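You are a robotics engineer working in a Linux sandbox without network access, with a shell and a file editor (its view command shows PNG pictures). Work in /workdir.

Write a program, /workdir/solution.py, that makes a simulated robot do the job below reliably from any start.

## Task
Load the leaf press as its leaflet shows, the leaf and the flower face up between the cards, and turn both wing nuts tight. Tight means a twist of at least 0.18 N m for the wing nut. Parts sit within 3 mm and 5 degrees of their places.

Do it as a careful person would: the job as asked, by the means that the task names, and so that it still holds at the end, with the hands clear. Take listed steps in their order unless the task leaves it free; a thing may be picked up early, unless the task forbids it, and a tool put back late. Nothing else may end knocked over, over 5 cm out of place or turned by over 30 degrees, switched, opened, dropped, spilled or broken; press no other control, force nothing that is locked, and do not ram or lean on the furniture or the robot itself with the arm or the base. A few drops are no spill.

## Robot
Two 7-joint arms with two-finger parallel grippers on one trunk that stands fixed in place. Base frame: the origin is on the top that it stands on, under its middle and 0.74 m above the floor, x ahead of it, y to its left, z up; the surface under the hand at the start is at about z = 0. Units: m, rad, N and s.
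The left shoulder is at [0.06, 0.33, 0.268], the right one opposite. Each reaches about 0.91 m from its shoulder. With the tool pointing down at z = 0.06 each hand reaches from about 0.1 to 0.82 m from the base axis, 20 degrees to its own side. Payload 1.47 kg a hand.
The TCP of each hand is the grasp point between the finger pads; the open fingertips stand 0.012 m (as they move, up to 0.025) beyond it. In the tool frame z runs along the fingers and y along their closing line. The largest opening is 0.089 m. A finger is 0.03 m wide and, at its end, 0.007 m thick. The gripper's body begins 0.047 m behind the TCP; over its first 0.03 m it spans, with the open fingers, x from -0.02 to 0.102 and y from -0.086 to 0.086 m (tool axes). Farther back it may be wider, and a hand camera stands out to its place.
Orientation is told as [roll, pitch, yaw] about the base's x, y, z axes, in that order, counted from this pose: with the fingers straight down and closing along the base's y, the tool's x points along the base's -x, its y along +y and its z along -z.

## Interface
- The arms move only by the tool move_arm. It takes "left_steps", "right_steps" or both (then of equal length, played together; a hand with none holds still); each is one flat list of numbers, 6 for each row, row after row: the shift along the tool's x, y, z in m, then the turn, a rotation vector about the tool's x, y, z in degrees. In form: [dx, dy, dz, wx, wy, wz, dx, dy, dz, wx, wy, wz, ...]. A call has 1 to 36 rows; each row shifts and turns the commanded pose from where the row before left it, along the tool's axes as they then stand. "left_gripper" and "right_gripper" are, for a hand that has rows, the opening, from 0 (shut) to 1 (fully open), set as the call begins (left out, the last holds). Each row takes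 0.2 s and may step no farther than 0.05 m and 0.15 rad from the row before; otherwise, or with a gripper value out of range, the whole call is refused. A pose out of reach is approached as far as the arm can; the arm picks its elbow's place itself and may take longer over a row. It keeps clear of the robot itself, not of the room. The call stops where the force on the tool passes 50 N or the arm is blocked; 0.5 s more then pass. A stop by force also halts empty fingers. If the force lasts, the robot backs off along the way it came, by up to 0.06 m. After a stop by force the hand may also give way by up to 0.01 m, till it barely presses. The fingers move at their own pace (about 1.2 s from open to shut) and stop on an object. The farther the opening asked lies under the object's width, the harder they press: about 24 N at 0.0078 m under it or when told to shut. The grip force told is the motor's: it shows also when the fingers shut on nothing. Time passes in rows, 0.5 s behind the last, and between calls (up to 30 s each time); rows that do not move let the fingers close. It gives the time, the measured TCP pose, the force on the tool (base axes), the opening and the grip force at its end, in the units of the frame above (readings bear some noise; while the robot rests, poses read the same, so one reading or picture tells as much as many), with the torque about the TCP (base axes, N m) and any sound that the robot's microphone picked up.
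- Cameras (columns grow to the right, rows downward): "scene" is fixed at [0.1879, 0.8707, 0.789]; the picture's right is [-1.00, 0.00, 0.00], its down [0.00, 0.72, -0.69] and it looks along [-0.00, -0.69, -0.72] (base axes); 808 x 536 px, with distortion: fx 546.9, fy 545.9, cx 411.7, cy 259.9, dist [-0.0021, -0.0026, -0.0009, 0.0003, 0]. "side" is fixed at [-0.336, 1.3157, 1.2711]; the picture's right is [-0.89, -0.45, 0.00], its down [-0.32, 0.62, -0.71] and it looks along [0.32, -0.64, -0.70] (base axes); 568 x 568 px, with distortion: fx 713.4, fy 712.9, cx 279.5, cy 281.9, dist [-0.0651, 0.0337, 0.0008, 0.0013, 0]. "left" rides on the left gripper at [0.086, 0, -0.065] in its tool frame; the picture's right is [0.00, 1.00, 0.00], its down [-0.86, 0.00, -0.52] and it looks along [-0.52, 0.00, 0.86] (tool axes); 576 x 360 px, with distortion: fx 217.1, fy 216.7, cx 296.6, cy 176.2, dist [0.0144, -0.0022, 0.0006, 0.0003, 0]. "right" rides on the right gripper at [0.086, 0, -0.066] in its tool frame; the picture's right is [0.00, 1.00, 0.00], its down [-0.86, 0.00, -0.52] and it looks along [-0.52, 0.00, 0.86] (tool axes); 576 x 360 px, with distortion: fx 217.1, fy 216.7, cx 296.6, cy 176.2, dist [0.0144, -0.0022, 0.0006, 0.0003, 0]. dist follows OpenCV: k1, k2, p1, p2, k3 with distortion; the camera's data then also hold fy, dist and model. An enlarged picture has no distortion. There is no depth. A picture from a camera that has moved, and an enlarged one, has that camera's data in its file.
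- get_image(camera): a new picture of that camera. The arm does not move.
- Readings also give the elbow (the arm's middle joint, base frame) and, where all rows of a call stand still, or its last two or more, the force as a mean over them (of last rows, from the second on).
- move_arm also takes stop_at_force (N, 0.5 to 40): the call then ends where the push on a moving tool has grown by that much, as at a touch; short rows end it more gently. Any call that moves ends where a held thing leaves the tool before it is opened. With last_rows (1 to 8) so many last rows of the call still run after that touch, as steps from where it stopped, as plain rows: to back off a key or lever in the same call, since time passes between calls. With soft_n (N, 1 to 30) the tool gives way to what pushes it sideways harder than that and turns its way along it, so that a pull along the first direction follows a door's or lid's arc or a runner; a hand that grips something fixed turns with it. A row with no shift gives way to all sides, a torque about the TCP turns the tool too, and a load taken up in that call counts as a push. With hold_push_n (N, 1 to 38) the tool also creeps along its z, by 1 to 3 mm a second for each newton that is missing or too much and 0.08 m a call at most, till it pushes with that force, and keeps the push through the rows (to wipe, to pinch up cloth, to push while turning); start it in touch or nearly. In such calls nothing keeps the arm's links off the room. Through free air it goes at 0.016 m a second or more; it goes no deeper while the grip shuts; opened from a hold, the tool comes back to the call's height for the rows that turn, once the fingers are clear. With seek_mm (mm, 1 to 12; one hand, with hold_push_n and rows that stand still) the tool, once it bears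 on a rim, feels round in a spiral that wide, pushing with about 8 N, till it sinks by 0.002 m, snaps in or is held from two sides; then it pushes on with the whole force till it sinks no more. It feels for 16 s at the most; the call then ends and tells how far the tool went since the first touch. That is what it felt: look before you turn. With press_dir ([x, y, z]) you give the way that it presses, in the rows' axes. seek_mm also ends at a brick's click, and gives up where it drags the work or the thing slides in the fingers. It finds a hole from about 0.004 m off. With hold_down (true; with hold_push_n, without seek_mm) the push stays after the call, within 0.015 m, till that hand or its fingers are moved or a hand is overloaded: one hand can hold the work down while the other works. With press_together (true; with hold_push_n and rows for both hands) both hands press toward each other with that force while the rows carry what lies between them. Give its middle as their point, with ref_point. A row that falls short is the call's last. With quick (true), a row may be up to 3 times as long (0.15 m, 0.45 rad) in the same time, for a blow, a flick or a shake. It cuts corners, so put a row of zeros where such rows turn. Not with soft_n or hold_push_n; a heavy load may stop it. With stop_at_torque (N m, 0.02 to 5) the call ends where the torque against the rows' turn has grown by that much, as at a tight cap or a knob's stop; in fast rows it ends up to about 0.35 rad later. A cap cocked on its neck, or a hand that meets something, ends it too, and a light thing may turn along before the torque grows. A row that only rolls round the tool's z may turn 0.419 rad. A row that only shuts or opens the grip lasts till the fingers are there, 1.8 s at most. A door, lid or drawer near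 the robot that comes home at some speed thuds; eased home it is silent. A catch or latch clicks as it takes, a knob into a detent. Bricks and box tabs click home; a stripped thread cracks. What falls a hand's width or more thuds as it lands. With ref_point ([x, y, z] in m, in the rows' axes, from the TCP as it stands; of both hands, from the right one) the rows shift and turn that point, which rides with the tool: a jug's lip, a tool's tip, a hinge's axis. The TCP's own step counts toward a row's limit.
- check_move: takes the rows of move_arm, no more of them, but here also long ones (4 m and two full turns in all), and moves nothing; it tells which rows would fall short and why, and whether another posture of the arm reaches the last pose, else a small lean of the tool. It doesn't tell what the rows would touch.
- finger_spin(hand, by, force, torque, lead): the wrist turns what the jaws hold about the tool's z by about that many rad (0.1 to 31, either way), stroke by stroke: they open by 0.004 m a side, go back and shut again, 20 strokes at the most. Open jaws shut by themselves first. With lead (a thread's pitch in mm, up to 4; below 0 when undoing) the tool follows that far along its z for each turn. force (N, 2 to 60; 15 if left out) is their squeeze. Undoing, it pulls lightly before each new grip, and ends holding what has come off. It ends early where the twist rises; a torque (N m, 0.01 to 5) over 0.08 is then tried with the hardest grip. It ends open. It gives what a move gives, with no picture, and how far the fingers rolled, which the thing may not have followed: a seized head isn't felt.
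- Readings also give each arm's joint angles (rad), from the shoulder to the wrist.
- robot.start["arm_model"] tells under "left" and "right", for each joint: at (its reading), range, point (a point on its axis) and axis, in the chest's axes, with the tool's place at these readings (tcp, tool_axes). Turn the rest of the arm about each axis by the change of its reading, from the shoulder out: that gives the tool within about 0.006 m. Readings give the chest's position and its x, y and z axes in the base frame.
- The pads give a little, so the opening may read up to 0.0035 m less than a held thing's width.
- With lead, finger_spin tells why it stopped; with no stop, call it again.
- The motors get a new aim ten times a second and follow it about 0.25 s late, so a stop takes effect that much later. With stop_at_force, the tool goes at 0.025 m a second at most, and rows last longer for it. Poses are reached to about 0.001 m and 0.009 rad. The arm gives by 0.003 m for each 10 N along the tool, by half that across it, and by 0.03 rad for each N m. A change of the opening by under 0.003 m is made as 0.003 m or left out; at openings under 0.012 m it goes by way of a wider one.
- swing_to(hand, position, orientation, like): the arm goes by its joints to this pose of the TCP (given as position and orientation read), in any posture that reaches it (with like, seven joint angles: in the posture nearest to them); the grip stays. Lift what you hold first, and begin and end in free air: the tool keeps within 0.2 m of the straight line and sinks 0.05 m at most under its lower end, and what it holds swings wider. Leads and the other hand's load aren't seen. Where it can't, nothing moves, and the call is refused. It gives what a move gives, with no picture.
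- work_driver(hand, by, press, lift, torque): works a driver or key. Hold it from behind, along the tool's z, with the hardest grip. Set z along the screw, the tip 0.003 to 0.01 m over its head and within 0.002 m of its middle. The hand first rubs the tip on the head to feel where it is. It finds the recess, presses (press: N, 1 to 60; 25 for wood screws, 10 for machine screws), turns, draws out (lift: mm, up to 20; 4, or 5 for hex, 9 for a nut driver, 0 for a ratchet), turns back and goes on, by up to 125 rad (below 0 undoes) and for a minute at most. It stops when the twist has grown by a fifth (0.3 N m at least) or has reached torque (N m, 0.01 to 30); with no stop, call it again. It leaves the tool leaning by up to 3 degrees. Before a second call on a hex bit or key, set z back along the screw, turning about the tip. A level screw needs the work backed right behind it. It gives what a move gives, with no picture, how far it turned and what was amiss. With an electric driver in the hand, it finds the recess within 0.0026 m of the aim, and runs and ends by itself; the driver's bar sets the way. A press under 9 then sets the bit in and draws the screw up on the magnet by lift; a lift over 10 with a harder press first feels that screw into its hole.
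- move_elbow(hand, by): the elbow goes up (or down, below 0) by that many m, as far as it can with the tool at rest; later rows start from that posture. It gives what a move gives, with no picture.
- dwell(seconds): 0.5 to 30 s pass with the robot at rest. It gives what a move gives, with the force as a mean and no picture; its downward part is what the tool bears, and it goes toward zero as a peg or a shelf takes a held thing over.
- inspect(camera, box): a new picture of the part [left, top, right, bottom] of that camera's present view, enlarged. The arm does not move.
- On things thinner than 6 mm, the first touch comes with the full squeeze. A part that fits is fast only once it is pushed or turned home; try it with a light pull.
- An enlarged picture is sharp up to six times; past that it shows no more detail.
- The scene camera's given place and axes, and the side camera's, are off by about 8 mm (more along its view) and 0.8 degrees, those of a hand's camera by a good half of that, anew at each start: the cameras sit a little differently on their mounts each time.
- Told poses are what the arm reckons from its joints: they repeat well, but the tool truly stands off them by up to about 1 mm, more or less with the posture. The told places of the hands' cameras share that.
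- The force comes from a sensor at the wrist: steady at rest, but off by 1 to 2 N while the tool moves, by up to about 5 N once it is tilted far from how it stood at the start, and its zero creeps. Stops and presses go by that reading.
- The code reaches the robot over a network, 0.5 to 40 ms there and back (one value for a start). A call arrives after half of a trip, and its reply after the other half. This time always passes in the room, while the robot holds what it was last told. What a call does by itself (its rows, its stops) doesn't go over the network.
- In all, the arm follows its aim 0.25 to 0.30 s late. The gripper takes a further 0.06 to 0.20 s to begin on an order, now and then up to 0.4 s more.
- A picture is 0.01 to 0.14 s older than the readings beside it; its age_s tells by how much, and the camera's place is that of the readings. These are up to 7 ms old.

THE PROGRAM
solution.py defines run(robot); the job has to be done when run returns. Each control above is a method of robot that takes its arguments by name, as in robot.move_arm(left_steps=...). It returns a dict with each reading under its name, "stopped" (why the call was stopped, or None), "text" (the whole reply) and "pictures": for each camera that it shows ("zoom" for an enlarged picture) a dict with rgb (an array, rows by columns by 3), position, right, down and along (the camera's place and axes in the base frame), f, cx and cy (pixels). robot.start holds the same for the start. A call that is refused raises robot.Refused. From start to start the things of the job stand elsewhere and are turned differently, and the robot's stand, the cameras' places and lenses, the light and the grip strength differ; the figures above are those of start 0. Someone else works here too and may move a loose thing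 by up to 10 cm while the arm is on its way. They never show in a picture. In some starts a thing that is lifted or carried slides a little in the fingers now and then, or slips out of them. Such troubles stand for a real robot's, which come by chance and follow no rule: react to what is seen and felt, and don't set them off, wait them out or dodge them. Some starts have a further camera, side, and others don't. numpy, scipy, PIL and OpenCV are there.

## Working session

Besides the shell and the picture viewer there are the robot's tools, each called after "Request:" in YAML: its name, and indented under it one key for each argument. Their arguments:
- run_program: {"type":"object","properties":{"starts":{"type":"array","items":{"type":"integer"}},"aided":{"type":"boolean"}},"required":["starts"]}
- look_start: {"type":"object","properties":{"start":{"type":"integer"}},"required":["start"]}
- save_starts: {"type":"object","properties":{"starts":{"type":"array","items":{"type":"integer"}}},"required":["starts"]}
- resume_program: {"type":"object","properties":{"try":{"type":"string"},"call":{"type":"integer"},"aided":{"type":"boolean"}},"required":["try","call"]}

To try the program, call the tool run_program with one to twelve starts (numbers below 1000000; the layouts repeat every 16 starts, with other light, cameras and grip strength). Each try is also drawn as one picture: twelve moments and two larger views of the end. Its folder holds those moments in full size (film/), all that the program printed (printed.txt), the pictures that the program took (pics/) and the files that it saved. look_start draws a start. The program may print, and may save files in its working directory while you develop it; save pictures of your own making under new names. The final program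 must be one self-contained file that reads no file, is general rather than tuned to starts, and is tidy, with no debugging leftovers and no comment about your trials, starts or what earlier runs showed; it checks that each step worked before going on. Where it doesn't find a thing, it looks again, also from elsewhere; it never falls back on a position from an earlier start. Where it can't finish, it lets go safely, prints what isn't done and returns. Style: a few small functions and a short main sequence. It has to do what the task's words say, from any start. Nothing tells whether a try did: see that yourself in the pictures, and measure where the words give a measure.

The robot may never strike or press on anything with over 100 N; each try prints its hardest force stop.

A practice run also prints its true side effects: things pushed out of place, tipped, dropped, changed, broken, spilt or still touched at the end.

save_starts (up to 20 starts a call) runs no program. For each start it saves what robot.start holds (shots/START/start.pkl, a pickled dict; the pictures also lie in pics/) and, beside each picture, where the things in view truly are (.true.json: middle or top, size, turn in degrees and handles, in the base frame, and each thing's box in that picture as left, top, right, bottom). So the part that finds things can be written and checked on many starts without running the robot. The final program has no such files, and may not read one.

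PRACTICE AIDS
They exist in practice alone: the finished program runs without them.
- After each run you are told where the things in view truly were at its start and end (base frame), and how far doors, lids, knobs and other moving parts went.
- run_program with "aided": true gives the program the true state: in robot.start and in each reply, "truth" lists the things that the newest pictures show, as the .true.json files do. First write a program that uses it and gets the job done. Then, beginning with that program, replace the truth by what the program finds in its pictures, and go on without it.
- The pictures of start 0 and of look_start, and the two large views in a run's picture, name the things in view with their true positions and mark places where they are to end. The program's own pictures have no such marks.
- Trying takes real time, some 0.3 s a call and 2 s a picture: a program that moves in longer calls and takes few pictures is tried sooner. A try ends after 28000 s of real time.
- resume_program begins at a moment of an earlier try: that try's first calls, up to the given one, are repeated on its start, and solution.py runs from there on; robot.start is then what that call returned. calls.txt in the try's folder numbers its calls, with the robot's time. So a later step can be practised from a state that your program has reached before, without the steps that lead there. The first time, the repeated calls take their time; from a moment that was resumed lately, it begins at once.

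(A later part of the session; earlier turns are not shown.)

```bash
cd /workdir; cat dev/mk.sh; wc -l dev/src/*; cat dev/src/a_base.py dev/src/c_arm.py
```

```text
#!/bin/bash
cd /workdir/dev/src; cat a_base.py b_vision.py c_arm.py d_job.py $(ls e_nuts.py 2>/dev/null) ${1:-f_main.py} z_debug.py > /workdir/solution.py; python -m pyflakes /workdir/solution.py 2>/dev/null; python -c "import ast;ast.parse(open('/workdir/solution.py').read())"
  130 dev/src/a_base.py
  312 dev/src/b_vision.py
  173 dev/src/c_arm.py
  411 dev/src/d_job.py
  199 dev/src/e_nuts.py
   29 dev/src/f_main.py
   19 dev/src/m_nuts.py
   22 dev/src/m_t.py
   29 dev/src/z_debug.py
 1324 total
"""Load the leaf press (card, leaf, card, flower, card, top board) and turn both wing nuts tight.

Everything is found with the hand cameras. Poses are 4 x 4 matrices in the base frame. A slab's frame lies
in the middle of its top face with x along it; a nut's lies in its bottom face with x along its wings.
"""
from collections import Counter
from contextlib import suppress
from dataclasses import dataclass
from itertools import product

import cv2
import numpy as np
from numpy.linalg import inv, norm
from scipy.optimize import least_squares, minimize
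from scipy.spatial.transform import Rotation

PI = np.pi
ORDER = ("card", "leaf", "card", "flower", "card", "board")
SIZE = {"base": (0.21, 0.072, 0.015), "board": (0.2, 0.056, 0.012), "card": (0.2, 0.056, 0.004),
        "leaf": (0.2, 0.056, 0.003), "flower": (0.2, 0.056, 0.003)}
SLAB_VIEW = (0.26, 0.12)
REST_TOP = 0.014
STUD_X, STUD_TOP, STUD_TIP_RADIUS, HOLE_RADIUS = 0.086, 0.054, 0.002, 0.0039
HUB_RADIUS, HUB_HEIGHT, NUT_HEIGHT, NUT_SPAN, WING_THICKNESS = 0.007, 0.009, 0.018, 0.033, 0.003
WING_OUTLINE = np.array([(6.5, 2.8), (13, 5), (16.5, 11.3), (16, 15.8), (12.7, 17.8), (9.5, 16.2), (5.8, 9.3)]) / 1000
NUT_BLOCK = (0.034, 0.034)
FULL_OPENING = 0.089
LANE_X = 0.29  # between the arms' columns and the leaflet a hand can turn with its load
CARRY_HEIGHT, NUT_CARRY_HEIGHT, LOOK_HEIGHT, SURVEY_HEIGHT = 0.086, 0.11, 0.15, 0.33
PITCH, TIGHT_TWIST, LEAST_TWIST = 0.001, 0.32, 0.23
TRIES = 6


class Mishap(Exception):
    """A step did not go as expected; look again and retry."""


class Unfinished(Exception):
    """The job cannot be finished."""


@dataclass(eq=False)
class Thing:
    kind: str
    pose: np.ndarray


# ---------------------------------------------------------------- geometry

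def wrap(angle):
    return (angle + PI) % (2 * PI) - PI


def rigid(shift=(0, 0, 0), turn=(0, 0, 0)):
    pose = np.eye(4)
    pose[:3, :3], pose[:3, 3] = Rotation.from_rotvec(turn).as_matrix(), shift
    return pose


def flat(x, y, z, yaw=0.0):
    return rigid((x, y, z), (0, 0, yaw))


def yaw_of(pose):
    return np.arctan2(pose[1, 0], pose[0, 0])


def apply(pose, points):
    return np.asarray(points) @ pose[:3, :3].T + pose[:3, 3]


def apart(a, b):
    """Distance between two poses, seen from above."""
    return norm(a[:2, 3] - b[:2, 3])


def facing(pose, direction):
    """The pose, turned end for end if need be so that its x points rather along the direction."""
    return pose if pose[:3, 0] @ direction >= 0 else pose @ flat(0, 0, 0, PI)


def hand(x, y, z, azimuth=0.0, lean=0.0):
    """A hand pointing down with its camera toward the azimuth; leaning raises the camera."""
    return flat(x, y, z, azimuth) @ rigid(turn=(PI, 0, 0)) @ rigid(turn=(0, lean, 0))


def split(pose):
    """A hand's pose as x, y, z, azimuth and its tilt about and across the azimuth."""
    axis = np.cross((0, 0, -1), pose[:3, 2])
    tilt = axis * np.arctan2(norm(axis), -pose[2, 2]) / max(norm(axis), 1e-12)
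    azimuth = yaw_of(rigid(turn=-tilt) @ pose)
    return np.r_[pose[:3, 3], azimuth, apply(flat(0, 0, 0, -azimuth), tilt)[:2]]


def join(q):
    return flat(*q[:4]) @ rigid(turn=(q[4], q[5], 0)) @ hand(0, 0, 0)


def between(waypoints, step, turn):
    """Poses along the waypoints (as from split), at most a step and a turn apart."""
    poses = []
    for a, b in zip(waypoints, waypoints[1:]):
        count = int(np.ceil(max(norm((b - a)[:3]) / step, norm((b - a)[3:]) / turn)))
        poses += [join(a + (b - a) * (i + 1) / count) for i in range(count)]
    return poses


def nut_middle(pose):
    return apply(pose, (0, 0, HUB_RADIUS))


def fingertip(opening):
    """How far the fingertips stand beyond the TCP."""
    return np.interp(opening, (0, 0.014, 0.033, 0.056, 0.07, 0.089), (0.0244, 0.0253, 0.0245, 0.0218, 0.0187, 0.012))


def hand_points(opening):
    """Points that fill the fingers, knuckles, body, camera and wrist, in the tool frame."""
    gap, tip, knuckle = opening / 2, fingertip(opening), 0.055 + 0.35 * opening
    boxes = [((-0.015, 0.015), (gap, gap + 0.007), (tip - 0.007, tip)),
             ((-0.015, 0.015), (gap, gap + 0.015), (-0.02, tip - 0.007)),
             ((-0.015, 0.015), (0, knuckle), (-0.08, -0.04)),
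             ((-0.037, 0.037), (0, 0.052), (-0.185, -0.047)),
             ((0.03, 0.108), (0, 0.022), (-0.1, -0.06)),
             ((-0.057, -0.035), (0, 0.025), (-0.12, -0.082)),
             ((-0.05, 0.05), (0, 0.05), (-0.3, -0.185))]
    half = np.vstack([list(product(*[np.linspace(*span, 3) for span in box])) for box in boxes])
    return np.vstack([half, half * (1, -1, 1)])


# ---------------------------------------------------------------- arms

class Arm:
    """One arm with its hand camera. It keeps track of the commanded pose, so that goals can be given as poses."""

    def __init__(self, robot, side):
        self.robot, self.side, self.state = robot, side, robot.start
        self.sign = 1 if side == "left" else -1
        self.foot = np.array(robot.start["arm_model"][side]["point"][0][:2])
        self.lens = robot.start["pictures"][side]
        self.aim = self.pose()
        self.mount = inv(self.aim) @ camera_pose(self.lens)
        self.lane_span = (-0.6, 0.6)
        self.calibrated = self.parked = False
        self.taken_from, self.idle_moment = None, 0.0

    def read(self, name):
        return self.state[f"{self.side}_{name}"]

    def pose(self):
        turn = Rotation.from_euler("xyz", self.read("orientation")).as_rotvec()
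        return rigid(self.read("position"), turn) @ np.diag([-1.0, 1, -1, 1])

    def bearing(self, point):
        return np.arctan2(point[1] - self.foot[1], point[0] - self.foot[0])

    def radius(self, pose):
        return norm(pose[:2, 3] - self.foot)

    def twist(self, pose):
        """About how far the wrist is turned from the middle of its range at this pose."""
        q = split(pose)
        return wrap(q[3] - self.bearing(q))

    def unwound(self, pose, twist=0.0):
        """The pose as from split, with the azimuth counted the way the wrist turns."""
        q = split(pose)
        q[3] = self.bearing(q) + twist + wrap(self.twist(pose) - twist)
        return q

    def here(self):
        return self.unwound(self.aim, self.sign * self.read("joint angles")[6])

    def rows(self, poses):
        steps = [inv(a) @ b for a, b in zip([self.aim] + poses, poses)]
        return [float(value) for step in steps
                for value in (*step[:3, 3], *Rotation.from_matrix(step[:3, :3]).as_rotvec(degrees=True))]

    def error(self, pose):
        error = split(pose) - split(self.pose())
        error[3] = wrap(error[3])
        return error

    def resync(self, slack=1.0):
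        """Bring the tracked pose within the arm's accuracy of the measured one."""
        limit = slack * np.array([0.00055] * 3 + [0.006] * 3)
        self.aim = join(split(self.pose()) + np.clip(self.error(self.aim), -limit, limit))

    def follow(self, poses, **options):
        """Move along the poses. True if a stop asked for in the options ended the move early."""
        self.parked = False
        for first in range(0, len(poses), 36):
            part = poses[first:first + 36]
            self.state = self.robot.move_arm(**{f"{self.side}_steps": self.rows(part)}, **options)
            self.aim = part[-1]
            self.resync()
            stopped = self.state["stopped"] or ""
            note(self, options)
            if "asked" in stopped:
                return True
            if stopped or "out of reach" in self.state["text"]:
                raise Mishap(f"the {self.side} arm stopped short: {stopped or 'out of reach'}")
        return False

    def go(self, goal):
        self.follow(between([self.here(), self.unwound(goal)], 0.035, 0.13) + [goal] * 2)

    def settle(self, goal):
        """Go to the goal as exactly as the arm can."""
        for _ in range(4):
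            self.go(goal)
            error = abs(self.error(goal))
            if error[:3].max() < 0.0006 and error[3] < 0.005:
                break
            self.resync(0.6)

    def feel(self, shift, force=5.0, step=0.0015):
        """Shift the hand slowly, stopping at a touch. Gives the distance that is left."""
        start, goal = self.here(), rigid(shift) @ self.aim
        touched = self.follow(between([start, start + (*shift, 0, 0, 0)], step, 0.1), stop_at_force=force)
        return max(self.error(goal)[:3] @ shift / norm(shift), 0.0) if touched else 0.0

    def rise(self, by):
        self.go(flat(0, 0, by) @ self.aim)

    def yielding(self):
        """The commanded pose, shifted to give way to the sideways force."""
        return flat(*0.00012 * np.array(self.read("contact_force")[:2]), 0) @ self.aim

    def ease(self):
        """Take the push off what the hand bears on."""
        for _ in range(6):
            if self.read("contact_force")[2] > 3.5:
                self.follow([flat(0, 0, 0.0024) @ self.yielding()] * 2)

    def grip(self, opening):
        self.idle_moment = self.read("moment")[2]
        self.follow([self.aim], **{f"{self.side}_gripper": float(min(opening / FULL_OPENING, 1))})

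    def holds(self):
        return self.read("gripper_force") > 4 and self.read("grip_width") > 0.0008

    def route(self, goal, height):
        """Waypoints to the goal at a safe height; long ways and wide turns lead along the lane."""
        start, end = self.here(), self.unwound(goal)
        up, over = start.copy(), end.copy()
        up[2], over[2] = max(start[2], min(height, LOOK_HEIGHT)), max(end[2], height)
        if norm((end - start)[:2]) < 0.1 and norm((end - start)[3:]) < 0.3:
            return [start, up, over, end]
        level = np.r_[up[:4], end[4:] * (norm(end[4:]) < 0.6)]
        lane = [np.r_[LANE_X, np.clip(q[1], *self.lane_span), q[2:4], level[4:]] for q in (up, over)]
        for q in lane:
            q[3] = np.clip(q[3], self.bearing(q) - 2.7, self.bearing(q) + 2.7)
        return [start, up, level, *lane, over, end]

    def reaches(self, goal):
        poses = between(self.route(goal, LOOK_HEIGHT), 0.15, 0.6)[-36:] or [goal]
        try:
            return "fall short" not in self.robot.check_move(**{f"{self.side}_steps": self.rows(poses)})["text"]
        except self.robot.Refused:
            return False

    def travel(self, goal, height=LOOK_HEIGHT):
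        self.follow(between(self.route(goal, height)[:-1], 0.035, 0.13))
        if abs(self.read("joint angles")[2]) > 0.35 and self.aim[2, 3] > 0.12 and not self.holds():
            self.straighten()
        self.go(goal)

    def straighten(self):
        """Bring the elbow back over the line from the arm's column to the hand."""
        joints, q = self.read("joint angles"), self.here()
        like = [-self.sign * self.bearing(q), 0, 0, joints[3], 0, joints[5], self.sign * (q[3] - self.bearing(q))]
        try:
            self.state = self.robot.swing_to(hand=self.side, position=self.read("position"),
                                             orientation=self.read("orientation"), like=[float(a) for a in like])
        except self.robot.Refused:
            return
        self.aim = self.pose()

    def retreat(self):
        """Lift the hand clear and bring it to the lane, from wherever it was stopped."""
        with suppress(Mishap):
            self.rise(max(LOOK_HEIGHT - self.aim[2, 3], 0))
        if self.aim[2, 3] > 0.1:
            self.go(flat(LANE_X - self.aim[0, 3], 0, 0) @ self.aim)

    def park(self):
        if not self.parked:
            self.travel(hand(0.285, self.sign * 0.72, SURVEY_HEIGHT + 0.02, self.sign), SURVEY_HEIGHT)
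            self.parked = True

    def look(self, pose=None, size=None):
        """The camera's whole view, or an enlarged one of a rectangle of this size about a pose."""
        frame = np.array(self.lens["rgb"].shape[1::-1])
        box = np.r_[0, 0, frame]
        if pose is not None:
            corners = np.array(list(product((-0.5, 0.5), (-0.5, 0.5), (0,)))) * (*size, 0)
            seen = apply(inv(self.pose() @ self.mount) @ pose, corners)
            pixels = self.lens["f"] * seen[:, :2] / seen[:, 2:] + (self.lens["cx"], self.lens["cy"])
            half = frame / 2 * np.clip((np.ptp(pixels, axis=0) / frame).max(), 1 / 6, 1)
            middle = np.clip((pixels.min(0) + pixels.max(0)) / 2, half, frame - half)
            box = np.r_[middle - half, middle + half]
        return keep(View(self.robot.inspect(camera=self.side, box=[int(value) for value in box])["pictures"]["zoom"], self))
```

```bash
cd /workdir; cat dev/src/b_vision.py
```

```text
# ---------------------------------------------------------------- vision

def camera_pose(picture):
    pose = np.eye(4)
    pose[:3] = np.column_stack([picture[key] for key in ("right", "down", "along", "position")])
    return pose


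class View:
    """An undistorted picture from a hand camera, with the hand's pose."""

    def __init__(self, picture, arm):
        self.rgb = picture["rgb"].astype(np.float32)
        self.focal, self.centre = picture["f"], np.array([picture["cx"], picture["cy"]])
        self.arm, self.tool = arm, arm.pose()

    @property
    def camera(self):
        return self.tool @ self.arm.mount

    def colours(self, points):
        """The colours at a grid of points, NaN outside the picture."""
        seen = apply(inv(self.camera), points)
        pixels = self.focal * seen[..., :2] / np.maximum(seen[..., 2:], 1e-3) + self.centre
        return cv2.remap(self.rgb, pixels.astype(np.float32), None, cv2.INTER_LINEAR, borderValue=(np.nan,) * 3)

    def patch(self, pose, xs, ys):
        """The pose's x-y plane as seen from straight above."""
        x, y = np.meshgrid(xs, ys, indexing="ij")
        return self.colours(apply(pose, np.dstack([x, y, 0 * x])))

    def onto(self, points, height):
        """Where the lines of sight through the points meet a level."""
        eye = self.camera[:3, 3]
        rays = np.asarray(points) - eye
        return eye + rays * (height - eye[2]) / rays[..., 2:]


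def inflow(patch, soft):
    """Summed over a shape, this tells along how much of its outline it is brighter than its surroundings."""
    level = np.log(patch.sum(-1) + 30)
    seen = np.isfinite(level).astype(np.float32)
    level = cv2.GaussianBlur(np.nan_to_num(level), None, 1.4) / (cv2.GaussianBlur(seen, None, 1.4) + 1e-6)
    gx, gy = np.gradient(level) * seen
    size = np.sqrt(gx * gx + gy * gy + soft * soft)
    return -np.gradient(gx / size, axis=0) - np.gradient(gy / size, axis=1)


def summed(flow, inside):
    """The flow summed over a shape at every place; inside is the depth within the shape in pixels."""
    return cv2.filter2D(flow, -1, np.clip(inside + 0.5, 0, 1).astype(np.float32), borderType=cv2.BORDER_CONSTANT)


def outlines(view, size, around, reach, least):
    """(score, pose) of the bright rectangles of this size near a place, best first."""
    cell = 0.0025
    axis = np.arange(-reach - 0.12, reach + 0.12, cell)
    flow = inflow(view.patch(flat(*around), axis, axis), 0.025)
    x, y = np.mgrid[-46:47, -46:47]
    yaws = np.arange(0, PI, PI / 60)
    scores = np.array([summed(flow, np.minimum(size[0] / 2 / cell - abs(x * np.cos(a) + y * np.sin(a)),
                                               size[1] / 2 / cell - abs(y * np.cos(a) - x * np.sin(a))))
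                       for a in yaws]) * cell / (2 * size[0] + 2 * size[1])
    best = scores.max(0)
    peaks = np.argwhere((best > least) & (best == cv2.dilate(best, np.ones((17, 17)))))
    found = [(best[i, j], flat(*around) @ flat(axis[i], axis[j], 0, yaws[scores[:, i, j].argmax()]))
             for i, j in peaks if max(abs(axis[i]), abs(axis[j])) <= reach]
    return sorted(found, key=lambda item: -item[0])


def classify(view, pose):
    """A layer's kind by its face, and its pose with x toward the leaf's tip or the flower's head."""
    xs = np.linspace(-0.07, 0.07, 57)
    face = view.patch(pose, xs, np.linspace(-0.022, 0.022, 23))
    if np.isnan(face).mean() > 0.4:
        return Thing("unknown", pose)
    rim, middle = np.nanmedian(face[:, [0, 1, -2, -1]], (0, 1)), np.nanmedian(face[:, 9:14], (0, 1))
    ink = (norm(face - rim, axis=2) > 0.25 * rim.mean()).mean(1)
    if rim[2] > rim[0]:
        kind = "flower"
    elif middle[1] > middle[0]:
        kind = "leaf"
    elif rim[2] > 0.8 * rim[0]:
        kind = "unknown"
    else:
        kind = "board" if middle.sum() < 0.86 * rim.sum() else "card"
    return Thing(kind, pose if ink @ xs >= 0 else pose @ flat(0, 0, 0, PI))


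def covers(thing, pose, margin):
    """Whether the pose's middle lies over the slab."""
    return bool(np.all(abs(apply(inv(thing.pose), pose[:3, 3])[:2]) < np.array(SIZE[thing.kind][:2]) / 2 + margin))


def find_slabs(views, shapes):
    """The base and the layers in pictures taken from high up; shapes lists the (size's name, height) to look for."""
    found = []
    for view, (kind, height) in product(views, shapes):
        for score, pose in outlines(view, SIZE[kind], (0.3, view.tool[1, 3], height), 0.3, 0.75):
            thing = classify(view, pose)
            if kind == "base":
                thing.kind = "base" if thing.kind == "card" else "unknown"
            if thing.kind != "unknown":
                found.append((score - 0.05 * abs(pose[1, 3] - view.tool[1, 3]) - height, thing))
    slabs = []
    for _, thing in sorted(found, key=lambda item: -item[0]):
        if not any(covers(other, thing.pose, 0.005) and abs(other.pose[:3, 0] @ thing.pose[:3, 0]) > 0.97
                   for other in slabs):
            slabs.append(thing)
    return slabs


def edge_rays(view, pose, size, reach, bright):
    """Lines of sight (camera frame) to the edges near a slab's outline, each with the side (nx, ny, distance)
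    that it belongs to, and the number of places searched. Sides whose flank faces the camera are left out."""
    eye = apply(inv(pose), view.camera[:3, 3])
    offsets = np.arange(-reach, reach + 1e-6, 0.0002)
    rays, sides, searched = [np.zeros((0, 3))], [], 0
    for axis, sign in product((0, 1), (1, -1)):
        half = size[axis] / 2
        if sign * eye[axis] > half + 0.1 * eye[2]:
            continue
        points = np.zeros((40 if axis else 16, len(offsets), 3))
        points[..., axis] = sign * (half + offsets)
        points[..., 1 - axis] = np.linspace(-1, 1, len(points))[:, None] * (size[1 - axis] / 2 - 0.004)
        slope = np.gradient(cv2.GaussianBlur(view.colours(apply(pose, points)), (9, 1), 1.5), axis=1)
        slope = -slope.sum(2) if bright else abs(slope).sum(2)
        seen = ~np.isnan(slope).any(1)
        slope, points = slope[seen], points[seen]
        peak, top = slope.argmax(1), slope.max(1)
        weight = np.maximum(slope - top[:, None] / 2, 0) * (abs(np.arange(len(offsets)) - peak[:, None]) < 8)
        good = (top > 1.5) & (peak > 1) & (peak < len(offsets) - 2)
        hits = (points * weight[..., None]).sum(1)[good] / weight.sum(1)[good, None]
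        rays.append(apply(inv(view.camera) @ pose, hits))
        sides += [(sign * (axis == 0), sign * (axis == 1), half)] * len(hits)
        searched += seen.sum()
    return np.vstack(rays), np.array(sides).reshape(-1, 3), searched


def misfit(camera, pose, rays, sides):
    """How far, in mm, each line of sight passes from its side of the slab."""
    camera = inv(pose) @ camera
    rays = rays @ camera[:3, :3].T
    hits = camera[:2, 3] - rays[:, :2] * camera[2, 3] / rays[:, 2:]
    return ((hits * sides[:, :2]).sum(1) - sides[:, 2]) * 1000


def nudged(pose, change):
    """The pose shifted by three numbers in mm and turned by three in hundredths of a radian."""
    return pose @ rigid(change[:3] / 1000, change[3:] / 100)


def fit_slab(view, pose, size, free, reaches, bright=True):
    """Fit a slab's outline to the picture's edges. Gives the share of the outline that matches, and the pose."""
    free = np.array(free)
    for reach in reaches:
        rays, sides, searched = edge_rays(view, pose, size, reach, bright)
        result = least_squares(lambda x: np.r_[misfit(view.camera, nudged(pose, x * free), rays, sides), x / 30],
                               np.zeros(6), loss="cauchy", f_scale=reach * 150, max_nfev=30)
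        pose = nudged(pose, result.x * free)
    return (abs(result.fun[:-6]) < 0.6).sum() / max(searched, 40), pose


def fit_lying(view, thing):
    """The exact pose of a slab that lies, perhaps aslant, about where it is thought to."""
    size = SIZE[thing.kind]
    for _, rough in outlines(view, size, thing.pose[:3, 3], 0.035, 0.5)[:1]:
        rough, fits = facing(rough, thing.pose[:3, 0]), []
        for roll, pitch in ((0, 0), (0, 0.12), (0, -0.12), (0.2, 0), (-0.2, 0), (0, 0.25), (0, -0.25)):
            fits.append(fit_slab(view, rough @ rigid(turn=(roll, pitch, 0)), size, [1] * 6, (0.012, 0.006, 0.003, 0.002)))
            if fits[-1][0] > 0.92:
                break
        match, pose = max(fits, key=lambda item: item[0])
        if pose[2, 2] > np.cos(0.04):
            match, pose = fit_slab(view, flat(*pose[:3, 3], yaw_of(pose)), size, (1, 1, 1, 0, 1, 1), (0.003, 0.002))
        log('lying',thing.kind,match,pose[:3,3],np.degrees(yaw_of(pose)),np.degrees(pose[2,:2]))
        if match > 0.7 and classify(view, pose).kind == thing.kind.replace("base", "card"):
            return pose
    raise Mishap(f"the {thing.kind} is not where it was")


def find_disc(view, pose, radius, reach, hole=False):
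    """The middle of a bright disc, or of a hole, near the pose and in its plane; None if there is none."""
    cell = 0.0001
    axis = np.arange(-reach - radius - 0.001, reach + radius + 0.001, cell)
    patch = view.patch(pose, axis, axis)
    flow = inflow(abs(patch - np.nanmedian(patch, (0, 1))) if hole else patch, 0.015)
    x, y = np.mgrid[-41:42, -41:42]
    score = summed(flow, radius / cell - np.hypot(x, y)) * cell / (2 * PI * radius)
    i, j = np.unravel_index(score.argmax(), score.shape)
    log('hole' if hole else 'stud',score[i,j],round(axis[i]*1e3,1),round(axis[j]*1e3,1))
    return apply(pose, (axis[i], axis[j], 0)) if score[i, j] > (0.45 if hole else 0.6) else None


def solve_mount(views, slab):
    """The camera's true place on its hand, from several views of a slab that lies flat at a known height."""
    seen, size = [], SIZE[slab.kind]
    for view in views:
        found = [item for rise in np.linspace(-0.016, 0.016, 5)
                 for item in outlines(view, size, slab.pose[:3, 3] + (0, 0, rise), 0.035, 0.6)]
        if not found:
            raise Mishap("the card is not where it was")
        rough = facing(max(found, key=lambda item: item[0])[1], slab.pose[:3, 0])
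        _, pose = fit_slab(view, rough, size, [1] * 6, (0.008, 0.004, 0.002))
        seen.append((view.camera, *edge_rays(view, pose, size, 0.002, True)[:2]))

    def errors(x):
        pose = slab.pose @ flat(x[6] / 1000, x[7] / 1000, 0, x[8] / 100)
        return np.concatenate([misfit(nudged(camera, x[:6]), pose, *edges) for camera, *edges in seen] + [x / 20])

    result = least_squares(errors, np.zeros(9), loss="cauchy", f_scale=0.5)
    log('mount',result.x,np.percentile(abs(result.fun),[50,85]),len(seen))
    if np.percentile(abs(result.fun), 85) > 0.7:
        raise Mishap("the views of the card do not agree")
    return nudged(views[0].arm.mount, result.x[:6])


def find_leaflets(views):
    """Points along the front foot of the white leaflets that stand at the back of the table."""
    xs, ys, points = np.arange(0.3, 0.56, 0.004), np.arange(-0.14, 0.141, 0.004), []
    for view in views:
        patch = view.patch(flat(0, view.tool[1, 3], 0), xs, ys).min(2)
        table = np.nanmedian(view.rgb.min(2))
        white = cv2.morphologyEx((patch > 2.2 * table).astype(np.uint8), cv2.MORPH_OPEN, np.ones((2, 9)))
        _, labels = cv2.connectedComponents(white | np.isnan(patch) | (xs[:, None] > 0.55))
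        standing = (labels == labels[-1, 0]) & (white > 0)
        points += [(xs[column.argmax()], view.tool[1, 3] + y) for column, y in zip(standing.T, ys) if column.any()]
    return np.array(points + [(0.53, y) for y in np.arange(-0.4, 0.41, 0.02)])


def brassiness(patch):
    """By how much each place is yellower than the wood around."""
    yellow = (patch[..., 1] - patch[..., 2]) / (patch[..., 1] + patch[..., 2] + 20)
    return np.nan_to_num(yellow - np.nanmedian(yellow))


def find_nuts(views, press, press_top):
    """Small brass things in pictures taken from high up, on the table or on the press."""
    axis, found = np.arange(-0.3, 0.3, 0.0015), []
    for view in views:
        middle = flat(0.3, view.tool[1, 3], HUB_RADIUS)
        patch = view.patch(middle, axis, axis)
        brass = (brassiness(patch) > 0.16) & (patch[..., 0] > 1.2 * np.nanmedian(patch[..., 0]))
        blobs = cv2.morphologyEx(brass.astype(np.uint8), cv2.MORPH_CLOSE, np.ones((3, 3)))
        _, _, stats, centres = cv2.connectedComponentsWithStats(blobs)
        for (*_, wide, high, area), (j, i) in zip(stats[1:], centres[1:]):
            if 25 < area < 230 and 10 < max(wide, high) < 32:
                point = apply(middle, (axis[int(i)], axis[int(j)], 0))
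                raised = flat(*view.onto(point, press_top + HUB_RADIUS)[:2], press_top)
                found.append((abs(axis[int(j)]), raised if covers(press, raised, 0) else flat(*point[:2], 0)))
    nuts = []
    for _, pose in sorted(found, key=lambda item: item[0]):
        if all(apart(pose, nut.pose) > 0.022 for nut in nuts):
            nuts.append(Thing("nut", pose))
    return nuts


def nut_pieces():
    """The nut as three convex sets of points: the hub and the two wings."""
    turns = np.linspace(0, 2 * PI, 20, endpoint=False)
    hub = [(HUB_RADIUS * np.cos(a), HUB_RADIUS * np.sin(a), z) for a in turns for z in (0, HUB_HEIGHT)]
    wing = np.array([(r, y * WING_THICKNESS / 2, z) for r, z in WING_OUTLINE for y in (-1, 1)])
    return np.array(hub), wing, wing * (-1, 1, 1)


def bridged(mask):
    """The mask with narrow gaps, such as gleams leave, filled in."""
    return cv2.morphologyEx(mask, cv2.MORPH_CLOSE, cv2.getStructuringElement(cv2.MORPH_ELLIPSE, (13, 13)))


def match_nut(view, place, levels, margin):
    """(error, pose) of nuts, upright or on their sides on the levels, fitted to the brass nearest to a place."""
    cell = 0.0003
    axis = np.arange(-0.045, 0.045, cell)
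    brass = (brassiness(view.patch(flat(*place), axis, axis)) > margin).astype(np.uint8)
    shapes, _ = cv2.findContours(bridged(cv2.morphologyEx(brass, cv2.MORPH_OPEN, np.ones((3, 3)))),
                                 cv2.RETR_EXTERNAL, cv2.CHAIN_APPROX_NONE)
    shapes = [shape for shape in shapes if cv2.contourArea(shape) * cell ** 2 > 90e-6]
    if not shapes:
        return
    shape = min(shapes, key=lambda shape: norm(shape.mean((0, 1)) - len(axis) / 2))
    mask = cv2.drawContours(np.zeros(brass.shape, np.float32), [shape], 0, 1, cv2.FILLED)
    mask, spots, pieces = cv2.GaussianBlur(mask, None, 1.5), axis[np.argwhere(mask)], nut_pieces()
    span = np.linalg.eigh(np.cov(spots.T))[1][:, 1]

    def mismatch(pose):
        drawn = np.zeros(mask.shape, np.uint8)
        for piece in pieces:
            pixels = (view.onto(apply(pose, piece), place[2])[:, 1::-1] - place[1::-1] - axis[0]) / cell
            cv2.fillConvexPoly(drawn, cv2.convexHull(np.round(pixels * 16).astype(np.int32)), 1, shift=4)
        return ((cv2.GaussianBlur(bridged(drawn).astype(np.float32), None, 1.5) - mask) ** 2).sum() / mask.sum()

    for level, tip in product(levels, (0, PI / 2, -PI / 2)):
        middle = flat(*view.onto(place + (*spots.mean(0), 0), level + HUB_RADIUS), np.arctan2(span[1], span[0]))
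        body = rigid(turn=(tip, 0, 0)) @ flat(0, 0, -HUB_RADIUS)

        def placed(x):
            return middle @ flat(x[0] / 1000, x[1] / 1000, 0, x[2] / 20) @ body

        result = minimize(lambda x: mismatch(placed(x)), np.zeros(3), method="Nelder-Mead",
                          options={"initial_simplex": np.vstack([np.zeros(3), np.eye(3)]), "xatol": 0.05, "fatol": 1e-3})
        yield result.fun, placed(result.x)


def fit_nut(view, place, levels):
    """The exact pose of a nut near a place, from its outline."""
    error, pose = min([fit for margin in (0.11, 0.06) for fit in match_nut(view, place, levels, margin)],
                      key=lambda item: item[0], default=(1, None))
    log('nut',error,*((pose[:3,3],np.degrees(yaw_of(pose)),pose[:3,2]) if error<1 else ()))
    if error > 0.3:
        raise Mishap("the nut is not where it was")
    return pose
```

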